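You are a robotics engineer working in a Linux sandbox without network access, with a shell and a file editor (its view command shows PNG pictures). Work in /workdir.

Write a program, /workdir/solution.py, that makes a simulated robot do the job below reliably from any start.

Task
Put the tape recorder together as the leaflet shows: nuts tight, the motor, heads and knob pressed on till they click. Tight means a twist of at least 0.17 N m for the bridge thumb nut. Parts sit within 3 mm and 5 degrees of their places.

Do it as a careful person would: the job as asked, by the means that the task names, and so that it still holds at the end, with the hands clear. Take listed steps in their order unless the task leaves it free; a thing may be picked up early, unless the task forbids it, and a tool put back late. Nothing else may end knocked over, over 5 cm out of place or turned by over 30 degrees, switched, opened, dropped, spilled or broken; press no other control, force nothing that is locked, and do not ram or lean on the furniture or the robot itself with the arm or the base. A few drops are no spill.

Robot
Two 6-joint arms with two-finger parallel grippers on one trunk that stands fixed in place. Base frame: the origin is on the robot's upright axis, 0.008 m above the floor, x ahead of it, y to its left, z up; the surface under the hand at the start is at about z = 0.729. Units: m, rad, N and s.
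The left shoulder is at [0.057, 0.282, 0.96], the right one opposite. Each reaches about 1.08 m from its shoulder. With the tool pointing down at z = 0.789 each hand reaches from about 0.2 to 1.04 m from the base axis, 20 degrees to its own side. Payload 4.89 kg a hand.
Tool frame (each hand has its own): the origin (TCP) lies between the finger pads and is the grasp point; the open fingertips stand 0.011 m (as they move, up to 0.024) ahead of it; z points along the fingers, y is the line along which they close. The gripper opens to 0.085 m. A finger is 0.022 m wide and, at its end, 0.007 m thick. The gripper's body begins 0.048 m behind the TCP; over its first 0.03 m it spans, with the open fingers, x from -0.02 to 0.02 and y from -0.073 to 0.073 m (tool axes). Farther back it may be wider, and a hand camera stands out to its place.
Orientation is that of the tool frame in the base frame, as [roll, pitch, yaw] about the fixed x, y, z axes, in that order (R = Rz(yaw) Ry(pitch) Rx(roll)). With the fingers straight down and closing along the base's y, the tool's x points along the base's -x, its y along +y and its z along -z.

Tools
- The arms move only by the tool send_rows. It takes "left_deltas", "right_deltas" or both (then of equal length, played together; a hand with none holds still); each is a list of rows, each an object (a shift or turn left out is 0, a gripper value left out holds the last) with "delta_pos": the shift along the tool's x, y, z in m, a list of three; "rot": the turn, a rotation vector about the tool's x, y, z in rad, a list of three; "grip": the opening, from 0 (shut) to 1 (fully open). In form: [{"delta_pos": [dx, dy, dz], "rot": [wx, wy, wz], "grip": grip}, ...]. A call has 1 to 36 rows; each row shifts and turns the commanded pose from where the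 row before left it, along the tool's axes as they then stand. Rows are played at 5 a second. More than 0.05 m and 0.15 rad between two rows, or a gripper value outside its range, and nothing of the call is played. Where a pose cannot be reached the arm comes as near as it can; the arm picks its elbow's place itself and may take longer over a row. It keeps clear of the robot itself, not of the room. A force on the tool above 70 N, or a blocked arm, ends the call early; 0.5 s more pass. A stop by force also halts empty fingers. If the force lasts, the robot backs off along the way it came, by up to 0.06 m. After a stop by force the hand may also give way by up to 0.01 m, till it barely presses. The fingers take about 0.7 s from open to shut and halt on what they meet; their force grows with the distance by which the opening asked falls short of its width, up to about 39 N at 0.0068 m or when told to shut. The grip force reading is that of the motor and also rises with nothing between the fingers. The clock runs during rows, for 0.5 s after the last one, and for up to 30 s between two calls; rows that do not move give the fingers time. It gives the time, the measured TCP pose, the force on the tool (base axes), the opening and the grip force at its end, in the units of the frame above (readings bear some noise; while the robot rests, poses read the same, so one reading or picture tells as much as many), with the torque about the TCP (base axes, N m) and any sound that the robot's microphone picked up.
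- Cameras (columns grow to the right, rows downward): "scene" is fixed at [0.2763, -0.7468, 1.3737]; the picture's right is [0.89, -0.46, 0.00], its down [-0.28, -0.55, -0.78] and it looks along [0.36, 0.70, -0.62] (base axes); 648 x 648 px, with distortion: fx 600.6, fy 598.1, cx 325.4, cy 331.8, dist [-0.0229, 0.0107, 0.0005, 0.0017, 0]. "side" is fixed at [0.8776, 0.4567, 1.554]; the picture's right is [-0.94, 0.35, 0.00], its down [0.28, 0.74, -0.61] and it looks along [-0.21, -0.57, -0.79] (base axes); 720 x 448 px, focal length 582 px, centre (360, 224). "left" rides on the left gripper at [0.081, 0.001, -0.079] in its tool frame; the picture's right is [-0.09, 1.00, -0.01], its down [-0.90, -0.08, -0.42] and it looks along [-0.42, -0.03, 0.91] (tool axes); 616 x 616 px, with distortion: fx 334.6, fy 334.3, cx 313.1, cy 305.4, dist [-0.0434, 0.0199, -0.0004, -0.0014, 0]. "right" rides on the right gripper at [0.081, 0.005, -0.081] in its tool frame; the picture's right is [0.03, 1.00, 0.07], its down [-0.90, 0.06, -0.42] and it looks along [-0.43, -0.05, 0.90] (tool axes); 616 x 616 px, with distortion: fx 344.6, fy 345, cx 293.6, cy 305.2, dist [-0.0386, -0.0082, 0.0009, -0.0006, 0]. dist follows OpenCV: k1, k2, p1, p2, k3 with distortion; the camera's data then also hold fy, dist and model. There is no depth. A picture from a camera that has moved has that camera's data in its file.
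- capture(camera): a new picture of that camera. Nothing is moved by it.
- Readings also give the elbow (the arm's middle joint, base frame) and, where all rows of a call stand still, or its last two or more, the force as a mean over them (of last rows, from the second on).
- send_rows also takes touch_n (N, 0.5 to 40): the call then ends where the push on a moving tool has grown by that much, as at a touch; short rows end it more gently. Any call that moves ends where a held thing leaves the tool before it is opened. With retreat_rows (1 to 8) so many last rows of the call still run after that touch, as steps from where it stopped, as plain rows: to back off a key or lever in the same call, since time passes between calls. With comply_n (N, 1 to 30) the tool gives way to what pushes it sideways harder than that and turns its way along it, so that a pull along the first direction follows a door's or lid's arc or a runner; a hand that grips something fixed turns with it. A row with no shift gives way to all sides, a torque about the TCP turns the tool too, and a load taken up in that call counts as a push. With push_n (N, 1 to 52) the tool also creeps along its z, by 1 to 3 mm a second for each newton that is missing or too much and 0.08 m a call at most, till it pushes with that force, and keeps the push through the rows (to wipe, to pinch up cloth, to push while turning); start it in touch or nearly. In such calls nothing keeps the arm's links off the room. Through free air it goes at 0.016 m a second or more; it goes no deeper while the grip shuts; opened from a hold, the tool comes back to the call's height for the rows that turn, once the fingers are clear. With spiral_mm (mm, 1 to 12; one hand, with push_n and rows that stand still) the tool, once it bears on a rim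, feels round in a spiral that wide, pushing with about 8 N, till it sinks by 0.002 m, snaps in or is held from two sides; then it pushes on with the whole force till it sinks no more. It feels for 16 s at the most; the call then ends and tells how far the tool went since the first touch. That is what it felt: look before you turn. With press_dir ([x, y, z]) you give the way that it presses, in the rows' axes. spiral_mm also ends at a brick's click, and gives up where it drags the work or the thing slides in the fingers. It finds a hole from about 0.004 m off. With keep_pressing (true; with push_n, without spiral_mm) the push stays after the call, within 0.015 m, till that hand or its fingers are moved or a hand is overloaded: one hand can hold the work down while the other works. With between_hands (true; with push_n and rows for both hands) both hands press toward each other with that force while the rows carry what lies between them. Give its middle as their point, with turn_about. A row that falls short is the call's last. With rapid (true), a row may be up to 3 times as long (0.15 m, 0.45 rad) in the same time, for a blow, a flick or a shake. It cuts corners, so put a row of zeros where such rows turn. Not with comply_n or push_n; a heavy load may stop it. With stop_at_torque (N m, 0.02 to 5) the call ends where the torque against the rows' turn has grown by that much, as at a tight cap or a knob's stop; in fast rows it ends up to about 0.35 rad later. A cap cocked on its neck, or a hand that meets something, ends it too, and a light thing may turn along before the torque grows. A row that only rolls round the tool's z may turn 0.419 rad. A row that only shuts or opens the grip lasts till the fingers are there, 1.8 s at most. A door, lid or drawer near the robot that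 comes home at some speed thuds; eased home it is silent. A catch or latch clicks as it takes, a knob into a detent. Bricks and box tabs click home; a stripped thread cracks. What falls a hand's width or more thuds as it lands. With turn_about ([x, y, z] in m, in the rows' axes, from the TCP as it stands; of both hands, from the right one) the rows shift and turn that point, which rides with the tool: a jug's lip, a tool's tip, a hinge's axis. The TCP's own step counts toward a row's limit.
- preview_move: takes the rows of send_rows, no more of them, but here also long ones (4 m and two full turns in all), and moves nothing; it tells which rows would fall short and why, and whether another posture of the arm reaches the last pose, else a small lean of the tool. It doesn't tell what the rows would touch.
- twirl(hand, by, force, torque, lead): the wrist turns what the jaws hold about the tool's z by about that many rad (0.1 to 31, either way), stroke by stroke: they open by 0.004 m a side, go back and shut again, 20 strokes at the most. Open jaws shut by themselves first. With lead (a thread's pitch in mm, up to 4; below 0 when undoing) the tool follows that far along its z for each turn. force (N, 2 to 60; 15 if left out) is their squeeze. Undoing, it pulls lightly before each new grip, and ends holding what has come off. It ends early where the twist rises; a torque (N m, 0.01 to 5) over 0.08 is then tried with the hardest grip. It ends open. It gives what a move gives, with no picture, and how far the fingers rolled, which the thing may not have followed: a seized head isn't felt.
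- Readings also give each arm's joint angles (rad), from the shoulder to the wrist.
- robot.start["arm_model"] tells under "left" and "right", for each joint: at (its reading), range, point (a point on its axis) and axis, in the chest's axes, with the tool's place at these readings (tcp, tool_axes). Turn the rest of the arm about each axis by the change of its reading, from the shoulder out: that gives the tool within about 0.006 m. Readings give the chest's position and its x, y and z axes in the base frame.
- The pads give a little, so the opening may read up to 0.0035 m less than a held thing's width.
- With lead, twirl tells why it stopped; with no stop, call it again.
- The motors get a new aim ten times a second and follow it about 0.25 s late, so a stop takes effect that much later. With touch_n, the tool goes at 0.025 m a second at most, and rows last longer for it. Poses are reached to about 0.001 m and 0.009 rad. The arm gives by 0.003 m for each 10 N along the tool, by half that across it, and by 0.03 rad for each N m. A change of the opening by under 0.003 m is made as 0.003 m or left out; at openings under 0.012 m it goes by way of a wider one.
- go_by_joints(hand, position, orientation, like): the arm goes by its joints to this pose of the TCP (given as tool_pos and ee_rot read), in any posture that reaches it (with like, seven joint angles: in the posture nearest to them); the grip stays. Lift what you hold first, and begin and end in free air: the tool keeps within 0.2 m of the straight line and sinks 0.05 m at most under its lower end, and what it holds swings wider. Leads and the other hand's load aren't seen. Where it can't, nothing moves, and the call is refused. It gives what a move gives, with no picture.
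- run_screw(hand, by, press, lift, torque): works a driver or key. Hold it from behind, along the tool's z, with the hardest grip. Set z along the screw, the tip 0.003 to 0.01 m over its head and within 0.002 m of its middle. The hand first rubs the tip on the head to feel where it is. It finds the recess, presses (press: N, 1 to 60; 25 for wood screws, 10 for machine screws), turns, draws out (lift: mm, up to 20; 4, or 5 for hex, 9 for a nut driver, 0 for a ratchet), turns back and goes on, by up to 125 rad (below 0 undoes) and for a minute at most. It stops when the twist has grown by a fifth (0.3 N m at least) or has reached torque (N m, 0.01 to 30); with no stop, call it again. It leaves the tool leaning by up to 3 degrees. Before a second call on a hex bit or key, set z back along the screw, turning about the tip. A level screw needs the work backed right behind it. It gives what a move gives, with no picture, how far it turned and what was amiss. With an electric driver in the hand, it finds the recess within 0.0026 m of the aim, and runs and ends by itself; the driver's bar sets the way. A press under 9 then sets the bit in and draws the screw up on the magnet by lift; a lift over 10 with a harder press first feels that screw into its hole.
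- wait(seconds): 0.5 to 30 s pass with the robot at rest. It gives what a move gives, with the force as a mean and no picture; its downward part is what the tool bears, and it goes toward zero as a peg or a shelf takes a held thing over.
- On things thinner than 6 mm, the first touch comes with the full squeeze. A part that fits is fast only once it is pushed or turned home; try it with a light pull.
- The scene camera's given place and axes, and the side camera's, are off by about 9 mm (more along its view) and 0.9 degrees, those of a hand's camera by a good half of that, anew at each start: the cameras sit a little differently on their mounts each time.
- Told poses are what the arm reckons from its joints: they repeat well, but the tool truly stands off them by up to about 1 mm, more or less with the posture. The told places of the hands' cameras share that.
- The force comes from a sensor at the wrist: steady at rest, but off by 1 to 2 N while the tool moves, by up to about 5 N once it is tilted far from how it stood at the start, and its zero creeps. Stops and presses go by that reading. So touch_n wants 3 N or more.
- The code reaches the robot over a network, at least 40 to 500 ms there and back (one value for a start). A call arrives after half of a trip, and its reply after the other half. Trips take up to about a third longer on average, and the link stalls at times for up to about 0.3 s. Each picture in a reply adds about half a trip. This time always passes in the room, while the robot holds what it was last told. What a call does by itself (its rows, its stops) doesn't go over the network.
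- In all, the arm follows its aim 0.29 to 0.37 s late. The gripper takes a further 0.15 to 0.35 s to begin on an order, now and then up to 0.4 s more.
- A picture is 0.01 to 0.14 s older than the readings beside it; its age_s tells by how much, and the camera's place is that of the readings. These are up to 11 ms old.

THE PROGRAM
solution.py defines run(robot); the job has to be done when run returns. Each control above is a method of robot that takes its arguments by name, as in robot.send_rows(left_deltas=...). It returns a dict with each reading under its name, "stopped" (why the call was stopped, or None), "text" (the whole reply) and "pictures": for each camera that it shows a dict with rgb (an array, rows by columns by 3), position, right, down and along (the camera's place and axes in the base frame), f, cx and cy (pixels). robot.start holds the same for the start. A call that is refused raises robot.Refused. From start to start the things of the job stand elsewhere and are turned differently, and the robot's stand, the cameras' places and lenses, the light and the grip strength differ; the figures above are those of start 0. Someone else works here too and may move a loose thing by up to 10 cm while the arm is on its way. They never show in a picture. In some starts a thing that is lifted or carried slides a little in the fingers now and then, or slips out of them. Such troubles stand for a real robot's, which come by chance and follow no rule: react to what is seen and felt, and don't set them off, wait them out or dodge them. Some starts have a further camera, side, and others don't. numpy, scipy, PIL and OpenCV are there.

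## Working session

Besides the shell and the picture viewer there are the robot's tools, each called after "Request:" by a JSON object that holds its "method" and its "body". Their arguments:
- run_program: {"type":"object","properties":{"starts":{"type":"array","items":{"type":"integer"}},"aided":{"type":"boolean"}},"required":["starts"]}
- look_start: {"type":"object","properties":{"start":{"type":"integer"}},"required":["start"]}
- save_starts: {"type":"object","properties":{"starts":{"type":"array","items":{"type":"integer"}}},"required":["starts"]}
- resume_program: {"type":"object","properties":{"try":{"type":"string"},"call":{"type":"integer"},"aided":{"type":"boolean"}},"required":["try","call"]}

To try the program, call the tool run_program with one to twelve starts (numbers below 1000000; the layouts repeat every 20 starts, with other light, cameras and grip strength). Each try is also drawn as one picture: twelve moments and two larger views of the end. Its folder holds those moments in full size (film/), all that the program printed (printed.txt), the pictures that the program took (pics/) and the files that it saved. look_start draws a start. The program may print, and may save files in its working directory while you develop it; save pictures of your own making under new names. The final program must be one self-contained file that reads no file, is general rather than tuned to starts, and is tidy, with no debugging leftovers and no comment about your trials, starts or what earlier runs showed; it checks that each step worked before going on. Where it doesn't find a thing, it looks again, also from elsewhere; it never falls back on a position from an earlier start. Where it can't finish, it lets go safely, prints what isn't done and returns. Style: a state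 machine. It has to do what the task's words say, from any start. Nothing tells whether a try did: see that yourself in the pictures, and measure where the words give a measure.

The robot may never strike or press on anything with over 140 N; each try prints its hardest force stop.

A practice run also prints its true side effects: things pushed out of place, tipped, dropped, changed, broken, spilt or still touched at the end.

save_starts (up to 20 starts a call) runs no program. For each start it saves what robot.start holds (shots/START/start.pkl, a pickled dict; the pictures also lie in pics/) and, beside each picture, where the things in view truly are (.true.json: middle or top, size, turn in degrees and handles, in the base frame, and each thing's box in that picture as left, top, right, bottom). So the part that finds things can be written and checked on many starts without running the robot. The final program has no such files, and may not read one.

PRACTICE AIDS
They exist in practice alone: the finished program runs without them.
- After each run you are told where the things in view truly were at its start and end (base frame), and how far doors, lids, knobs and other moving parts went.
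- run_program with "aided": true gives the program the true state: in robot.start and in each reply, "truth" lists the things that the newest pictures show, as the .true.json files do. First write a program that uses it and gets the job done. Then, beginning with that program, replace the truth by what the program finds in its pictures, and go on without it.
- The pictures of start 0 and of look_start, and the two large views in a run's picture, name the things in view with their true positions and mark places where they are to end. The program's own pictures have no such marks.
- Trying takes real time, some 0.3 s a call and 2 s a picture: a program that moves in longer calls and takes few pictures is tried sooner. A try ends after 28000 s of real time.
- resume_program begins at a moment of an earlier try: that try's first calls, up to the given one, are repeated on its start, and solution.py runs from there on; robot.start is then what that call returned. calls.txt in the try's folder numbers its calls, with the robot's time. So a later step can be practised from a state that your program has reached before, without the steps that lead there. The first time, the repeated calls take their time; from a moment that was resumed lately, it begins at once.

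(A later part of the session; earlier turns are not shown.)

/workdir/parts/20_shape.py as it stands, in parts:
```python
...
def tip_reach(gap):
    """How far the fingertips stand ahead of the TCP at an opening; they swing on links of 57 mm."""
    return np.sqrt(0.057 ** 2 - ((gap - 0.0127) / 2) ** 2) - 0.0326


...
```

Request:
{"method": "run_program", "body": {"starts": [1,3,5,7], "aided": true}}

```text
start 1: the program ran to its end; ended at 74 s after 51 calls; force stops 0; side effects: none; picture: runs/006_start1/film.png
truly, at the start (base frame, m): tape recorder case middle [0.636, 0.173, 0.778], turned -77.0 degrees; capstan flywheel middle [0.724, 0.495, 0.763], turned 103.0 degrees; idler wheel middle [0.5, -0.103, 0.749], turned -115.0 degrees; reel platter middle [0.509, 0.018, 0.752], turned 124.0 degrees; reel platter middle [0.636, 0.387, 0.752], turned 92.0 degrees; head bridge middle [0.482, 0.148, 0.762], turned -76.0 degrees; pinch roller middle [0.453, 0.016, 0.749], turned -81.0 degrees; tape guide middle [0.786, 0.066, 0.75], turned 140.0 degrees; tape guide middle [0.579, 0.358, 0.75], turned 102.0 degrees; full tape reel middle [0.599, -0.117, 0.749], turned 10.0 degrees; empty tape reel middle [0.811, -0.031, 0.749], turned 127.0 degrees; tape motor middle [0.636, 0.447, 0.758], turned 46.0 degrees; bridge thumb nut middle [0.707, -0.003, 0.75], turned 81.0 degrees; bridge thumb nut middle [0.49, 0.328, 0.75], turned 95.0 degrees; erase head middle [0.398, 0.266, 0.749], turned 177.0 degrees; play head middle [0.754, 0.042, 0.749], turned -178.0 degrees
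truly, at the end (base frame, m): tape recorder case middle [0.636, 0.173, 0.778], turned -77.0 degrees; capstan flywheel middle [0.724, 0.495, 0.763], turned 103.0 degrees; idler wheel middle [0.5, -0.103, 0.749], turned -115.0 degrees; reel platter middle [0.509, 0.018, 0.752], turned 124.0 degrees; reel platter middle [0.636, 0.387, 0.752], turned 92.0 degrees; head bridge middle [0.482, 0.148, 0.762], turned -76.0 degrees; pinch roller middle [0.453, 0.016, 0.749], turned -81.0 degrees; tape guide middle [0.786, 0.066, 0.75], turned 140.0 degrees; tape guide middle [0.579, 0.358, 0.75], turned 102.0 degrees; full tape reel middle [0.599, -0.117, 0.749], turned 10.0 degrees; empty tape reel middle [0.811, -0.031, 0.749], turned 127.0 degrees; tape motor middle [0.636, 0.447, 0.758], turned 46.0 degrees; bridge thumb nut middle [0.707, -0.003, 0.75], turned 81.0 degrees; bridge thumb nut middle [0.49, 0.328, 0.75], turned 95.0 degrees; erase head middle [0.398, 0.266, 0.749], turned 177.0 degrees; play head middle [0.754, 0.042, 0.749], turned -178.0 degrees
[0.9 1.4 1.2 5.9 5.6 3.6] [0.35 0.53 0.39 1.8  2.33 1.66]

start 3: the program ran to its end; ended at 67 s after 51 calls; force stops 0; side effects: none; picture: runs/006_start3/film.png
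truly, at the start (base frame, m): tape recorder case middle [0.718, 0.128, 0.776], turned -87.0 degrees; capstan flywheel middle [0.655, 0.342, 0.76], turned -158.0 degrees; idler wheel middle [0.762, -0.101, 0.744], turned 15.0 degrees; reel platter middle [0.564, 0.288, 0.747], turned -139.0 degrees; reel platter middle [0.556, 0.217, 0.747], turned 90.0 degrees; head bridge middle [0.513, -0.097, 0.749], turned -71.0 degrees; pinch roller middle [0.608, 0.053, 0.745], turned 16.0 degrees; tape guide middle [0.863, -0.216, 0.745], turned -179.0 degrees; tape guide middle [0.687, -0.094, 0.745], turned 76.0 degrees; full tape reel middle [0.795, 0.379, 0.744], turned -78.0 degrees; empty tape reel middle [0.701, -0.186, 0.744], turned -49.0 degrees; tape motor middle [0.555, 0.35, 0.754], turned -108.0 degrees; bridge thumb nut middle [0.474, 0.101, 0.746], turned 43.0 degrees; bridge thumb nut middle [0.826, -0.053, 0.746], turned -5.0 degrees; erase head middle [0.592, -0.005, 0.745], turned -131.0 degrees; play head middle [0.504, 0.221, 0.745], turned -30.0 degrees
truly, at the end (base frame, m): tape recorder case middle [0.718, 0.128, 0.776], turned -87.0 degrees; capstan flywheel middle [0.655, 0.342, 0.76], turned -158.0 degrees; idler wheel middle [0.762, -0.101, 0.744], turned 15.0 degrees; reel platter middle [0.564, 0.288, 0.747], turned -139.0 degrees; reel platter middle [0.556, 0.217, 0.747], turned 90.0 degrees; head bridge middle [0.513, -0.097, 0.749], turned -71.0 degrees; pinch roller middle [0.608, 0.053, 0.745], turned 16.0 degrees; tape guide middle [0.863, -0.216, 0.745], turned -179.0 degrees; tape guide middle [0.687, -0.094, 0.745], turned 76.0 degrees; full tape reel middle [0.795, 0.379, 0.744], turned -78.0 degrees; empty tape reel middle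 [0.701, -0.186, 0.744], turned -49.0 degrees; tape motor middle [0.555, 0.35, 0.754], turned -108.0 degrees; bridge thumb nut middle [0.474, 0.101, 0.746], turned 43.0 degrees; bridge thumb nut middle [0.826, -0.053, 0.746], turned -5.0 degrees; erase head middle [0.592, -0.005, 0.745], turned -131.0 degrees; play head middle [0.504, 0.221, 0.745], turned -30.0 degrees
[0.8 1.3 0.3 3.6 3.7 5.6] [0.3  0.48 0.15 2.13 1.82 2.14]

start 5: the program ran to its end; ended at 67 s after 51 calls; force stops 0; side effects: none; picture: runs/006_start5/film.png
truly, at the start (base frame, m): tape recorder case middle [0.819, -0.041, 0.765], turned -97.0 degrees; capstan flywheel middle [0.888, 0.121, 0.751], turned 80.0 degrees; idler wheel middle [0.871, -0.361, 0.737], turned 53.0 degrees; reel platter middle [0.809, -0.206, 0.74], turned 89.0 degrees; reel platter middle [0.878, 0.215, 0.74], turned 53.0 degrees; head bridge middle [0.622, 0.02, 0.747], turned -89.0 degrees; pinch roller middle [0.677, -0.302, 0.738], turned 99.0 degrees; tape guide middle [0.649, -0.206, 0.738], turned 176.0 degrees; tape guide middle [0.784, -0.319, 0.738], turned -100.0 degrees; full tape reel middle [0.69, 0.21, 0.737], turned 5.0 degrees; empty tape reel middle [0.722, -0.384, 0.737], turned 11.0 degrees; tape motor middle [0.758, 0.133, 0.746], turned -96.0 degrees; bridge thumb nut middle [0.808, 0.169, 0.739], turned -86.0 degrees; bridge thumb nut middle [0.612, -0.267, 0.739], turned -29.0 degrees; erase head middle [0.589, -0.292, 0.738], turned 32.0 degrees; play head middle [0.637, 0.219, 0.738], turned 23.0 degrees
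truly, at the end (base frame, m): tape recorder case middle [0.819, -0.041, 0.765], turned -97.0 degrees; capstan flywheel middle [0.888, 0.121, 0.751], turned 80.0 degrees; idler wheel middle [0.871, -0.361, 0.737], turned 53.0 degrees; reel platter middle [0.809, -0.206, 0.74], turned 89.0 degrees; reel platter middle [0.878, 0.215, 0.74], turned 53.0 degrees; head bridge middle [0.622, 0.02, 0.747], turned -89.0 degrees; pinch roller middle [0.677, -0.302, 0.738], turned 99.0 degrees; tape guide middle [0.649, -0.206, 0.738], turned 176.0 degrees; tape guide middle [0.784, -0.319, 0.738], turned -100.0 degrees; full tape reel middle [0.69, 0.21, 0.737], turned 5.0 degrees; empty tape reel middle [0.722, -0.384, 0.737], turned 11.0 degrees; tape motor middle [0.758, 0.133, 0.746], turned -96.0 degrees; bridge thumb nut middle [0.808, 0.169, 0.739], turned -86.0 degrees; bridge thumb nut middle [0.612, -0.267, 0.739], turned -29.0 degrees; erase head middle [0.589, -0.292, 0.738], turned 32.0 degrees; play head middle [0.637, 0.219, 0.738], turned 23.0 degrees
[0.5 1.4 0.7 3.2 4.8 4.6] [0.31 0.63 0.31 1.49 2.24 1.  ]

start 7: the program ran to its end; ended at 88 s after 51 calls; force stops 0; side effects: none; picture: runs/006_start7/film.png
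truly, at the start (base frame, m): tape recorder case middle [0.771, 0.051, 0.777], turned -60.0 degrees; capstan flywheel middle [0.966, 0.366, 0.761], turned -54.0 degrees; idler wheel middle [0.644, -0.192, 0.746], turned 159.0 degrees; reel platter middle [0.794, -0.174, 0.749], turned 39.0 degrees; reel platter middle [0.701, -0.131, 0.749], turned 32.0 degrees; head bridge middle [0.619, 0.007, 0.759], turned 103.0 degrees; pinch roller middle [0.697, 0.218, 0.747], turned 117.0 degrees; tape guide middle [0.753, -0.188, 0.747], turned 159.0 degrees; tape guide middle [0.598, 0.251, 0.747], turned -168.0 degrees; full tape reel middle [0.868, -0.18, 0.746], turned 156.0 degrees; empty tape reel middle [0.848, -0.264, 0.746], turned -69.0 degrees; tape motor middle [0.894, 0.236, 0.756], turned -165.0 degrees; bridge thumb nut middle [0.675, 0.246, 0.748], turned 1.0 degrees; bridge thumb nut middle [0.813, 0.31, 0.748], turned 23.0 degrees; erase head middle [0.854, -0.092, 0.747], turned -85.0 degrees; play head middle [0.676, -0.293, 0.747], turned 137.0 degrees
truly, at the end (base frame, m): tape recorder case middle [0.771, 0.051, 0.777], turned -60.0 degrees; capstan flywheel middle [0.966, 0.366, 0.761], turned -54.0 degrees; idler wheel middle [0.644, -0.192, 0.746], turned 159.0 degrees; reel platter middle [0.794, -0.174, 0.749], turned 39.0 degrees; reel platter middle [0.701, -0.131, 0.749], turned 32.0 degrees; head bridge middle [0.619, 0.007, 0.759], turned 103.0 degrees; pinch roller middle [0.697, 0.218, 0.747], turned 117.0 degrees; tape guide middle [0.753, -0.188, 0.747], turned 159.0 degrees; tape guide middle [0.598, 0.251, 0.747], turned -168.0 degrees; full tape reel middle [0.868, -0.18, 0.746], turned 156.0 degrees; empty tape reel middle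 [0.848, -0.264, 0.746], turned -69.0 degrees; tape motor middle [0.894, 0.236, 0.756], turned -165.0 degrees; bridge thumb nut middle [0.675, 0.246, 0.748], turned 1.0 degrees; bridge thumb nut middle [0.813, 0.31, 0.748], turned 23.0 degrees; erase head middle [0.854, -0.092, 0.747], turned -85.0 degrees; play head middle [0.676, -0.293, 0.747], turned 137.0 degrees
[0.8 1.3 0.8 3.4 5.6 3.9] [0.52 0.47 0.34 1.54 2.79 1.92]
```

```bash
cd /workdir; ls -l --time-style=full-iso runs/*/log.pkl; df -h /workdir
```

```text
-rw-r--r-- 1 agent agent 55970234 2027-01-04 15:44:50.448901683 +0000 runs/003_start0/log.pkl
-rw-r--r-- 1 agent agent 13706932 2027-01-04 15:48:02.360909777 +0000 runs/004_start0/log.pkl
-rw-r--r-- 1 agent agent 10060352 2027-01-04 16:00:04.046906460 +0000 runs/006_start1/log.pkl
-rw-r--r-- 1 agent agent 11521582 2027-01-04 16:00:05.295211413 +0000 runs/006_start3/log.pkl
-rw-r--r-- 1 agent agent  9260377 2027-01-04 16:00:02.948940171 +0000 runs/006_start5/log.pkl
-rw-r--r-- 1 agent agent  9443254 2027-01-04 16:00:12.239529140 +0000 runs/006_start7/log.pkl
Filesystem      Size  Used Avail Use% Mounted on
/dev/vda        252G  1.8G   80G   3% /
```

Request:
{"method": "run_program", "body": {"starts": [0,2,8,9,12,14,16,18], "aided": true}}

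```text
start 0: the program ran to its end; ended at 68 s after 51 calls; force stops 0; side effects: none; picture: runs/007_start0/film.png
truly, at the start (base frame, m): tape recorder case middle [0.676, -0.162, 0.762], turned -93.0 degrees; capstan flywheel middle [0.513, 0.063, 0.749], turned -39.0 degrees; idler wheel middle [0.606, -0.342, 0.735], turned -169.0 degrees; reel platter middle [0.591, 0.211, 0.737], turned -2.0 degrees; reel platter middle [0.503, -0.004, 0.737], turned 64.0 degrees; head bridge middle [0.794, 0.11, 0.738], turned 4.0 degrees; pinch roller middle [0.497, -0.397, 0.735], turned -3.0 degrees; tape guide middle [0.486, -0.158, 0.736], turned 28.0 degrees; tape guide middle [0.562, -0.231, 0.736], turned 146.0 degrees; full tape reel middle [0.804, -0.007, 0.735], turned -10.0 degrees; empty tape reel middle [0.615, 0.019, 0.735], turned 39.0 degrees; tape motor middle [0.673, 0.205, 0.743], turned 108.0 degrees; bridge thumb nut middle [0.584, 0.155, 0.736], turned -109.0 degrees; bridge thumb nut middle [0.52, -0.23, 0.736], turned 69.0 degrees; erase head middle [0.812, -0.319, 0.735], turned 160.0 degrees; play head middle [0.615, 0.095, 0.735], turned 7.0 degrees
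truly, at the end (base frame, m): tape recorder case middle [0.676, -0.162, 0.762], turned -93.0 degrees; capstan flywheel middle [0.513, 0.063, 0.749], turned -39.0 degrees; idler wheel middle [0.606, -0.342, 0.735], turned -169.0 degrees; reel platter middle [0.591, 0.211, 0.737], turned -2.0 degrees; reel platter middle [0.503, -0.004, 0.737], turned 64.0 degrees; head bridge middle [0.794, 0.11, 0.738], turned 4.0 degrees; pinch roller middle [0.497, -0.397, 0.735], turned -3.0 degrees; tape guide middle [0.486, -0.158, 0.736], turned 28.0 degrees; tape guide middle [0.562, -0.231, 0.736], turned 146.0 degrees; full tape reel middle [0.804, -0.007, 0.735], turned -10.0 degrees; empty tape reel middle [0.615, 0.019, 0.735], turned 39.0 degrees; tape motor middle [0.673, 0.205, 0.743], turned 108.0 degrees; bridge thumb nut middle [0.584, 0.155, 0.736], turned -109.0 degrees; bridge thumb nut middle [0.52, -0.23, 0.736], turned 69.0 degrees; erase head middle [0.812, -0.319, 0.735], turned 160.0 degrees; play head middle [0.615, 0.095, 0.735], turned 7.0 degrees
[0.8 1.  0.9 5.3 4.  5.2] [0.44 0.49 0.35 2.1  2.53 2.72]

start 2: the program ran to its end; ended at 83 s after 51 calls; force stops 0; side effects: none; picture: runs/007_start2/film.png
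truly, at the start (base frame, m): tape recorder case middle [0.653, 0.117, 0.774], turned -75.0 degrees; capstan flywheel middle [0.727, 0.399, 0.759], turned 121.0 degrees; idler wheel middle [0.636, -0.242, 0.745], turned -154.0 degrees; reel platter middle [0.657, 0.375, 0.748], turned -166.0 degrees; reel platter middle [0.518, -0.117, 0.748], turned 172.0 degrees; head bridge middle [0.508, 0.011, 0.758], turned -74.0 degrees; pinch roller middle [0.634, 0.254, 0.745], turned 23.0 degrees; tape guide middle [0.604, -0.27, 0.746], turned 166.0 degrees; tape guide middle [0.611, 0.309, 0.746], turned -52.0 degrees; full tape reel middle [0.812, 0.063, 0.745], turned 0.0 degrees; empty tape reel middle [0.789, -0.081, 0.745], turned 62.0 degrees; tape motor middle [0.726, 0.311, 0.754], turned 40.0 degrees; bridge thumb nut middle [0.458, -0.025, 0.746], turned -31.0 degrees; bridge thumb nut middle [0.667, -0.094, 0.746], turned -37.0 degrees; erase head middle [0.514, -0.207, 0.745], turned 147.0 degrees; play head middle [0.725, -0.234, 0.745], turned 4.0 degrees
truly, at the end (base frame, m): tape recorder case middle [0.653, 0.117, 0.774], turned -75.0 degrees; capstan flywheel middle [0.727, 0.399, 0.759], turned 121.0 degrees; idler wheel middle [0.636, -0.242, 0.745], turned -154.0 degrees; reel platter middle [0.657, 0.375, 0.748], turned -166.0 degrees; reel platter middle [0.518, -0.117, 0.748], turned 172.0 degrees; head bridge middle [0.508, 0.011, 0.758], turned -74.0 degrees; pinch roller middle [0.634, 0.254, 0.745], turned 23.0 degrees; tape guide middle [0.604, -0.27, 0.746], turned 166.0 degrees; tape guide middle [0.611, 0.309, 0.746], turned -52.0 degrees; full tape reel middle [0.812, 0.063, 0.745], turned 0.0 degrees; empty tape reel middle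 [0.789, -0.081, 0.745], turned 62.0 degrees; tape motor middle [0.726, 0.311, 0.754], turned 40.0 degrees; bridge thumb nut middle [0.458, -0.025, 0.746], turned -31.0 degrees; bridge thumb nut middle [0.667, -0.094, 0.746], turned -37.0 degrees; erase head middle [0.514, -0.207, 0.745], turned 147.0 degrees; play head middle [0.725, -0.234, 0.745], turned 4.0 degrees
[1.1 0.9 0.9 3.6 4.5 3.6] [0.33 0.35 0.31 2.49 2.04 2.82]

start 8: the program ran to its end; ended at 85 s after 51 calls; force stops 0; side effects: none; picture: runs/007_start8/film.png
truly, at the start (base frame, m): tape recorder case middle [0.679, -0.028, 0.78], turned 173.0 degrees; capstan flywheel middle [0.564, 0.168, 0.765], turned 58.0 degrees; idler wheel middle [0.483, 0.085, 0.751], turned -71.0 degrees; reel platter middle [0.511, 0.235, 0.754], turned -128.0 degrees; reel platter middle [0.752, -0.253, 0.754], turned -170.0 degrees; head bridge middle [0.491, -0.095, 0.764], turned -76.0 degrees; pinch roller middle [0.722, -0.378, 0.751], turned 78.0 degrees; tape guide middle [0.545, -0.253, 0.752], turned -82.0 degrees; tape guide middle [0.77, -0.39, 0.752], turned 75.0 degrees; full tape reel middle [0.672, -0.263, 0.751], turned 100.0 degrees; empty tape reel middle [0.663, -0.397, 0.751], turned -95.0 degrees; tape motor middle [0.685, 0.25, 0.76], turned 49.0 degrees; bridge thumb nut middle [0.689, 0.13, 0.752], turned -64.0 degrees; bridge thumb nut middle [0.453, 0.2, 0.752], turned 162.0 degrees; erase head middle [0.721, 0.074, 0.751], turned -143.0 degrees; play head middle [0.795, -0.268, 0.751], turned 94.0 degrees
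truly, at the end (base frame, m): tape recorder case middle [0.679, -0.028, 0.78], turned 173.0 degrees; capstan flywheel middle [0.564, 0.168, 0.765], turned 58.0 degrees; idler wheel middle [0.483, 0.085, 0.751], turned -71.0 degrees; reel platter middle [0.511, 0.235, 0.754], turned -128.0 degrees; reel platter middle [0.752, -0.253, 0.754], turned -170.0 degrees; head bridge middle [0.491, -0.095, 0.764], turned -76.0 degrees; pinch roller middle [0.722, -0.378, 0.751], turned 78.0 degrees; tape guide middle [0.545, -0.253, 0.752], turned -82.0 degrees; tape guide middle [0.77, -0.39, 0.752], turned 75.0 degrees; full tape reel middle [0.672, -0.263, 0.751], turned 100.0 degrees; empty tape reel middle [0.663, -0.397, 0.751], turned -95.0 degrees; tape motor middle [0.685, 0.25, 0.76], turned 49.0 degrees; bridge thumb nut middle [0.689, 0.13, 0.752], turned -64.0 degrees; bridge thumb nut middle [0.453, 0.2, 0.752], turned 162.0 degrees; erase head middle [0.721, 0.074, 0.751], turned -143.0 degrees; play head middle [0.795, -0.268, 0.751], turned 94.0 degrees
[1.1 1.1 1.4 5.  5.  4.8] [0.45 0.48 0.5  2.3  1.78 2.07]

start 9: the program ran to its end; ended at 85 s after 51 calls; force stops 0; side effects: none; picture: runs/007_start9/film.png
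truly, at the start (base frame, m): tape recorder case middle [0.746, -0.083, 0.763], turned -92.0 degrees; capstan flywheel middle [0.606, 0.096, 0.749], turned -53.0 degrees; idler wheel middle [0.674, 0.063, 0.734], turned -33.0 degrees; reel platter middle [0.53, -0.434, 0.737], turned -65.0 degrees; reel platter middle [0.56, -0.282, 0.737], turned 107.0 degrees; head bridge middle [0.622, -0.039, 0.744], turned -91.0 degrees; pinch roller middle [0.627, -0.384, 0.735], turned 55.0 degrees; tape guide middle [0.698, -0.335, 0.735], turned 88.0 degrees; tape guide middle [0.879, -0.272, 0.735], turned 4.0 degrees; full tape reel middle [0.565, 0.182, 0.734], turned -46.0 degrees; empty tape reel middle [0.857, 0.103, 0.734], turned -180.0 degrees; tape motor middle [0.544, -0.018, 0.743], turned 142.0 degrees; bridge thumb nut middle [0.546, -0.14, 0.736], turned -136.0 degrees; bridge thumb nut middle [0.879, -0.091, 0.736], turned 9.0 degrees; erase head middle [0.696, -0.426, 0.735], turned 153.0 degrees; play head middle [0.714, -0.304, 0.735], turned 66.0 degrees
truly, at the end (base frame, m): tape recorder case middle [0.746, -0.083, 0.763], turned -92.0 degrees; capstan flywheel middle [0.606, 0.096, 0.749], turned -53.0 degrees; idler wheel middle [0.674, 0.063, 0.734], turned -33.0 degrees; reel platter middle [0.53, -0.434, 0.737], turned -65.0 degrees; reel platter middle [0.56, -0.282, 0.737], turned 107.0 degrees; head bridge middle [0.622, -0.039, 0.744], turned -91.0 degrees; pinch roller middle [0.627, -0.384, 0.735], turned 55.0 degrees; tape guide middle [0.698, -0.335, 0.735], turned 88.0 degrees; tape guide middle [0.879, -0.272, 0.735], turned 4.0 degrees; full tape reel middle [0.565, 0.182, 0.734], turned -46.0 degrees; empty tape reel middle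 [0.857, 0.103, 0.734], turned -180.0 degrees; tape motor middle [0.544, -0.018, 0.743], turned 142.0 degrees; bridge thumb nut middle [0.546, -0.14, 0.736], turned -136.0 degrees; bridge thumb nut middle [0.879, -0.091, 0.736], turned 9.0 degrees; erase head middle [0.696, -0.426, 0.735], turned 153.0 degrees; play head middle [0.714, -0.304, 0.735], turned 66.0 degrees
[0.7 0.6 1.1 4.  2.9 4.6] [0.29 0.31 0.44 1.44 1.47 1.8 ]

start 12: the program ran to its end; ended at 70 s after 51 calls; force stops 0; side effects: none; picture: runs/007_start12/film.png
truly, at the start (base frame, m): tape recorder case middle [0.715, -0.001, 0.777], turned -99.0 degrees; capstan flywheel middle [0.693, 0.318, 0.762], turned -12.0 degrees; idler wheel middle [0.697, 0.208, 0.747], turned -155.0 degrees; reel platter middle [0.593, -0.18, 0.75], turned 106.0 degrees; reel platter middle [0.84, 0.154, 0.75], turned 8.0 degrees; head bridge middle [0.573, -0.039, 0.76], turned 90.0 degrees; pinch roller middle [0.509, -0.304, 0.747], turned 117.0 degrees; tape guide middle [0.627, -0.223, 0.748], turned 78.0 degrees; tape guide middle [0.489, -0.072, 0.748], turned 134.0 degrees; full tape reel middle [0.539, -0.234, 0.747], turned 161.0 degrees; empty tape reel middle [0.739, -0.182, 0.747], turned 123.0 degrees; tape motor middle [0.867, 0.299, 0.756], turned 23.0 degrees; bridge thumb nut middle [0.479, 0.043, 0.747], turned -19.0 degrees; bridge thumb nut middle [0.55, 0.238, 0.748], turned 111.0 degrees; erase head middle [0.868, -0.2, 0.747], turned -64.0 degrees; play head middle [0.834, -0.06, 0.747], turned 85.0 degrees
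truly, at the end (base frame, m): tape recorder case middle [0.715, -0.001, 0.777], turned -99.0 degrees; capstan flywheel middle [0.693, 0.318, 0.762], turned -12.0 degrees; idler wheel middle [0.697, 0.208, 0.747], turned -155.0 degrees; reel platter middle [0.593, -0.18, 0.75], turned 106.0 degrees; reel platter middle [0.84, 0.154, 0.75], turned 8.0 degrees; head bridge middle [0.573, -0.039, 0.76], turned 90.0 degrees; pinch roller middle [0.509, -0.304, 0.747], turned 117.0 degrees; tape guide middle [0.627, -0.223, 0.748], turned 78.0 degrees; full tape reel middle [0.539, -0.234, 0.747], turned 161.0 degrees; empty tape reel middle [0.739, -0.182, 0.747], turned 123.0 degrees; tape motor middle [0.867, 0.299, 0.756], turned 23.0 degrees; bridge thumb nut middle [0.479, 0.043, 0.747], turned -19.0 degrees; bridge thumb nut middle [0.55, 0.238, 0.748], turned 111.0 degrees; erase head middle [0.868, -0.2, 0.747], turned -64.0 degrees; play head middle [0.834, -0.06, 0.747], turned 85.0 degrees; level knob middle [0.828, -0.167, 0.749], turned -145.0 degrees
[0.8 1.4 0.7 2.3 3.5 4.9] [0.37 0.53 0.27 1.37 1.84 1.68]

start 14: the program ran to its end; ended at 67 s after 51 calls; force stops 0; side effects: none; picture: runs/007_start14/film.png
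truly, at the start (base frame, m): tape recorder case middle [0.843, -0.082, 0.768], turned -21.0 degrees; capstan flywheel middle [0.879, 0.161, 0.753], turned -133.0 degrees; idler wheel middle [0.689, 0.146, 0.738], turned 87.0 degrees; reel platter middle [0.88, -0.312, 0.741], turned -48.0 degrees; reel platter middle [0.605, -0.324, 0.741], turned 22.0 degrees; head bridge middle [0.673, -0.083, 0.751], turned -109.0 degrees; pinch roller middle [0.589, -0.151, 0.739], turned 113.0 degrees; tape guide middle [0.81, -0.224, 0.739], turned 177.0 degrees; tape guide middle [0.62, -0.254, 0.739], turned 177.0 degrees; full tape reel middle [0.771, -0.315, 0.738], turned -158.0 degrees; empty tape reel middle [0.791, 0.223, 0.738], turned 95.0 degrees; tape motor middle [0.704, 0.08, 0.747], turned -149.0 degrees; bridge thumb nut middle [0.563, -0.39, 0.74], turned -36.0 degrees; bridge thumb nut middle [0.638, -0.199, 0.74], turned -45.0 degrees; erase head middle [0.805, 0.087, 0.739], turned 168.0 degrees; play head middle [0.688, 0.235, 0.739], turned 31.0 degrees
truly, at the end (base frame, m): tape recorder case middle [0.843, -0.082, 0.768], turned -21.0 degrees; capstan flywheel middle [0.879, 0.161, 0.753], turned -133.0 degrees; idler wheel middle [0.689, 0.146, 0.738], turned 87.0 degrees; reel platter middle [0.88, -0.312, 0.741], turned -48.0 degrees; reel platter middle [0.605, -0.324, 0.741], turned 22.0 degrees; head bridge middle [0.673, -0.083, 0.751], turned -109.0 degrees; pinch roller middle [0.589, -0.151, 0.739], turned 113.0 degrees; tape guide middle [0.81, -0.224, 0.739], turned 177.0 degrees; tape guide middle [0.62, -0.254, 0.739], turned 177.0 degrees; full tape reel middle [0.771, -0.315, 0.738], turned -158.0 degrees; empty tape reel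 middle [0.791, 0.223, 0.738], turned 95.0 degrees; tape motor middle [0.704, 0.08, 0.747], turned -149.0 degrees; bridge thumb nut middle [0.563, -0.39, 0.74], turned -36.0 degrees; bridge thumb nut middle [0.638, -0.199, 0.74], turned -45.0 degrees; erase head middle [0.805, 0.087, 0.739], turned 168.0 degrees; play head middle [0.688, 0.235, 0.739], turned 31.0 degrees
[0.8 1.2 0.7 4.1 4.  3.4] [0.39 0.46 0.23 1.68 2.29 1.54]

start 16: the program ran to its end; ended at 74 s after 51 calls; force stops 0; side effects: none; picture: runs/007_start16/film.png
truly, at the start (base frame, m): tape recorder case middle [0.779, -0.058, 0.769], turned -85.0 degrees; capstan flywheel middle [0.795, 0.18, 0.755], turned -36.0 degrees; idler wheel middle [0.609, 0.175, 0.74], turned 83.0 degrees; reel platter middle [0.631, -0.325, 0.743], turned -159.0 degrees; reel platter middle [0.788, -0.302, 0.743], turned -95.0 degrees; head bridge middle [0.561, -0.084, 0.752], turned 122.0 degrees; pinch roller middle [0.703, 0.128, 0.741], turned -179.0 degrees; tape guide middle [0.641, -0.108, 0.741], turned -148.0 degrees; tape guide middle [0.554, -0.171, 0.741], turned 134.0 degrees; full tape reel middle [0.995, 0.152, 0.74], turned -93.0 degrees; empty tape reel middle [0.551, -0.401, 0.74], turned 76.0 degrees; tape motor middle [0.569, 0.058, 0.749], turned -98.0 degrees; bridge thumb nut middle [0.801, -0.194, 0.742], turned 104.0 degrees; bridge thumb nut middle [0.772, -0.354, 0.742], turned 77.0 degrees; erase head middle [0.69, 0.198, 0.741], turned -97.0 degrees; play head middle [0.81, -0.244, 0.741], turned 57.0 degrees
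truly, at the end (base frame, m): tape recorder case middle [0.779, -0.058, 0.769], turned -85.0 degrees; capstan flywheel middle [0.795, 0.18, 0.755], turned -36.0 degrees; idler wheel middle [0.609, 0.175, 0.74], turned 83.0 degrees; reel platter middle [0.631, -0.325, 0.743], turned -159.0 degrees; reel platter middle [0.788, -0.302, 0.743], turned -95.0 degrees; head bridge middle [0.561, -0.084, 0.752], turned 122.0 degrees; pinch roller middle [0.703, 0.128, 0.741], turned -179.0 degrees; tape guide middle [0.641, -0.108, 0.741], turned -148.0 degrees; tape guide middle [0.554, -0.171, 0.741], turned 134.0 degrees; full tape reel middle [0.995, 0.152, 0.74], turned -93.0 degrees; empty tape reel middle [0.551, -0.401, 0.74], turned 76.0 degrees; tape motor middle [0.569, 0.058, 0.749], turned -98.0 degrees; bridge thumb nut middle [0.801, -0.194, 0.742], turned 104.0 degrees; bridge thumb nut middle [0.772, -0.354, 0.742], turned 77.0 degrees; erase head middle [0.69, 0.198, 0.741], turned -97.0 degrees; play head middle [0.81, -0.244, 0.741], turned 57.0 degrees
[0.7 1.4 1.  3.2 4.4 5.6] [0.33 0.46 0.39 1.29 1.75 2.44]

start 18: the program ran to its end; ended at 77 s after 51 calls; force stops 0; side effects: none; picture: runs/007_start18/film.png
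truly, at the start (base frame, m): tape recorder case middle [0.73, -0.068, 0.77], turned -114.0 degrees; capstan flywheel middle [0.965, 0.134, 0.756], turned 94.0 degrees; idler wheel middle [0.718, -0.266, 0.743], turned -96.0 degrees; reel platter middle [0.596, -0.302, 0.745], turned 30.0 degrees; reel platter middle [0.626, -0.201, 0.745], turned -172.0 degrees; head bridge middle [0.571, -0.099, 0.755], turned -105.0 degrees; pinch roller middle [0.65, 0.234, 0.743], turned -166.0 degrees; tape guide middle [0.572, 0.178, 0.743], turned 135.0 degrees; tape guide middle [0.612, -0.262, 0.743], turned 75.0 degrees; full tape reel middle [0.805, -0.316, 0.743], turned -57.0 degrees; empty tape reel middle [0.719, -0.351, 0.743], turned -111.0 degrees; tape motor middle [0.695, 0.133, 0.751], turned -22.0 degrees; bridge thumb nut middle [0.48, -0.141, 0.742], turned -118.0 degrees; bridge thumb nut middle [0.55, 0.013, 0.744], turned -134.0 degrees; erase head middle [0.824, -0.224, 0.743], turned -29.0 degrees; play head middle [0.883, 0.181, 0.743], turned 25.0 degrees
truly, at the end (base frame, m): tape recorder case middle [0.73, -0.068, 0.77], turned -114.0 degrees; capstan flywheel middle [0.965, 0.134, 0.756], turned 94.0 degrees; idler wheel middle [0.718, -0.266, 0.743], turned -96.0 degrees; reel platter middle [0.596, -0.302, 0.745], turned 30.0 degrees; reel platter middle [0.626, -0.201, 0.745], turned -172.0 degrees; head bridge middle [0.571, -0.099, 0.755], turned -105.0 degrees; pinch roller middle [0.65, 0.234, 0.743], turned -166.0 degrees; tape guide middle [0.572, 0.178, 0.743], turned 135.0 degrees; tape guide middle [0.612, -0.262, 0.743], turned 75.0 degrees; full tape reel middle [0.805, -0.316, 0.743], turned -57.0 degrees; empty tape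 reel middle [0.719, -0.351, 0.743], turned -111.0 degrees; tape motor middle [0.695, 0.133, 0.751], turned -22.0 degrees; bridge thumb nut middle [0.48, -0.141, 0.742], turned -118.0 degrees; bridge thumb nut middle [0.55, 0.013, 0.744], turned -134.0 degrees; erase head middle [0.824, -0.224, 0.743], turned -29.0 degrees; play head middle [0.883, 0.181, 0.743], turned 25.0 degrees
[1.  0.9 0.7 2.7 5.  3.6] [0.43 0.33 0.32 1.23 3.25 1.64]
```

```bash
cd /workdir; ls -l --time-style=full-iso runs/007*/log.pkl | awk '{print $7,$9}'
```

```text
16:02:51.852947295 runs/007_start0/log.pkl
16:03:15.807864918 runs/007_start12/log.pkl
16:03:16.089717320 runs/007_start14/log.pkl
16:02:57.192947520 runs/007_start16/log.pkl
16:03:23.816268726 runs/007_start18/log.pkl
16:03:02.873038787 runs/007_start2/log.pkl
16:03:03.840702699 runs/007_start8/log.pkl
16:03:25.364534524 runs/007_start9/log.pkl
```

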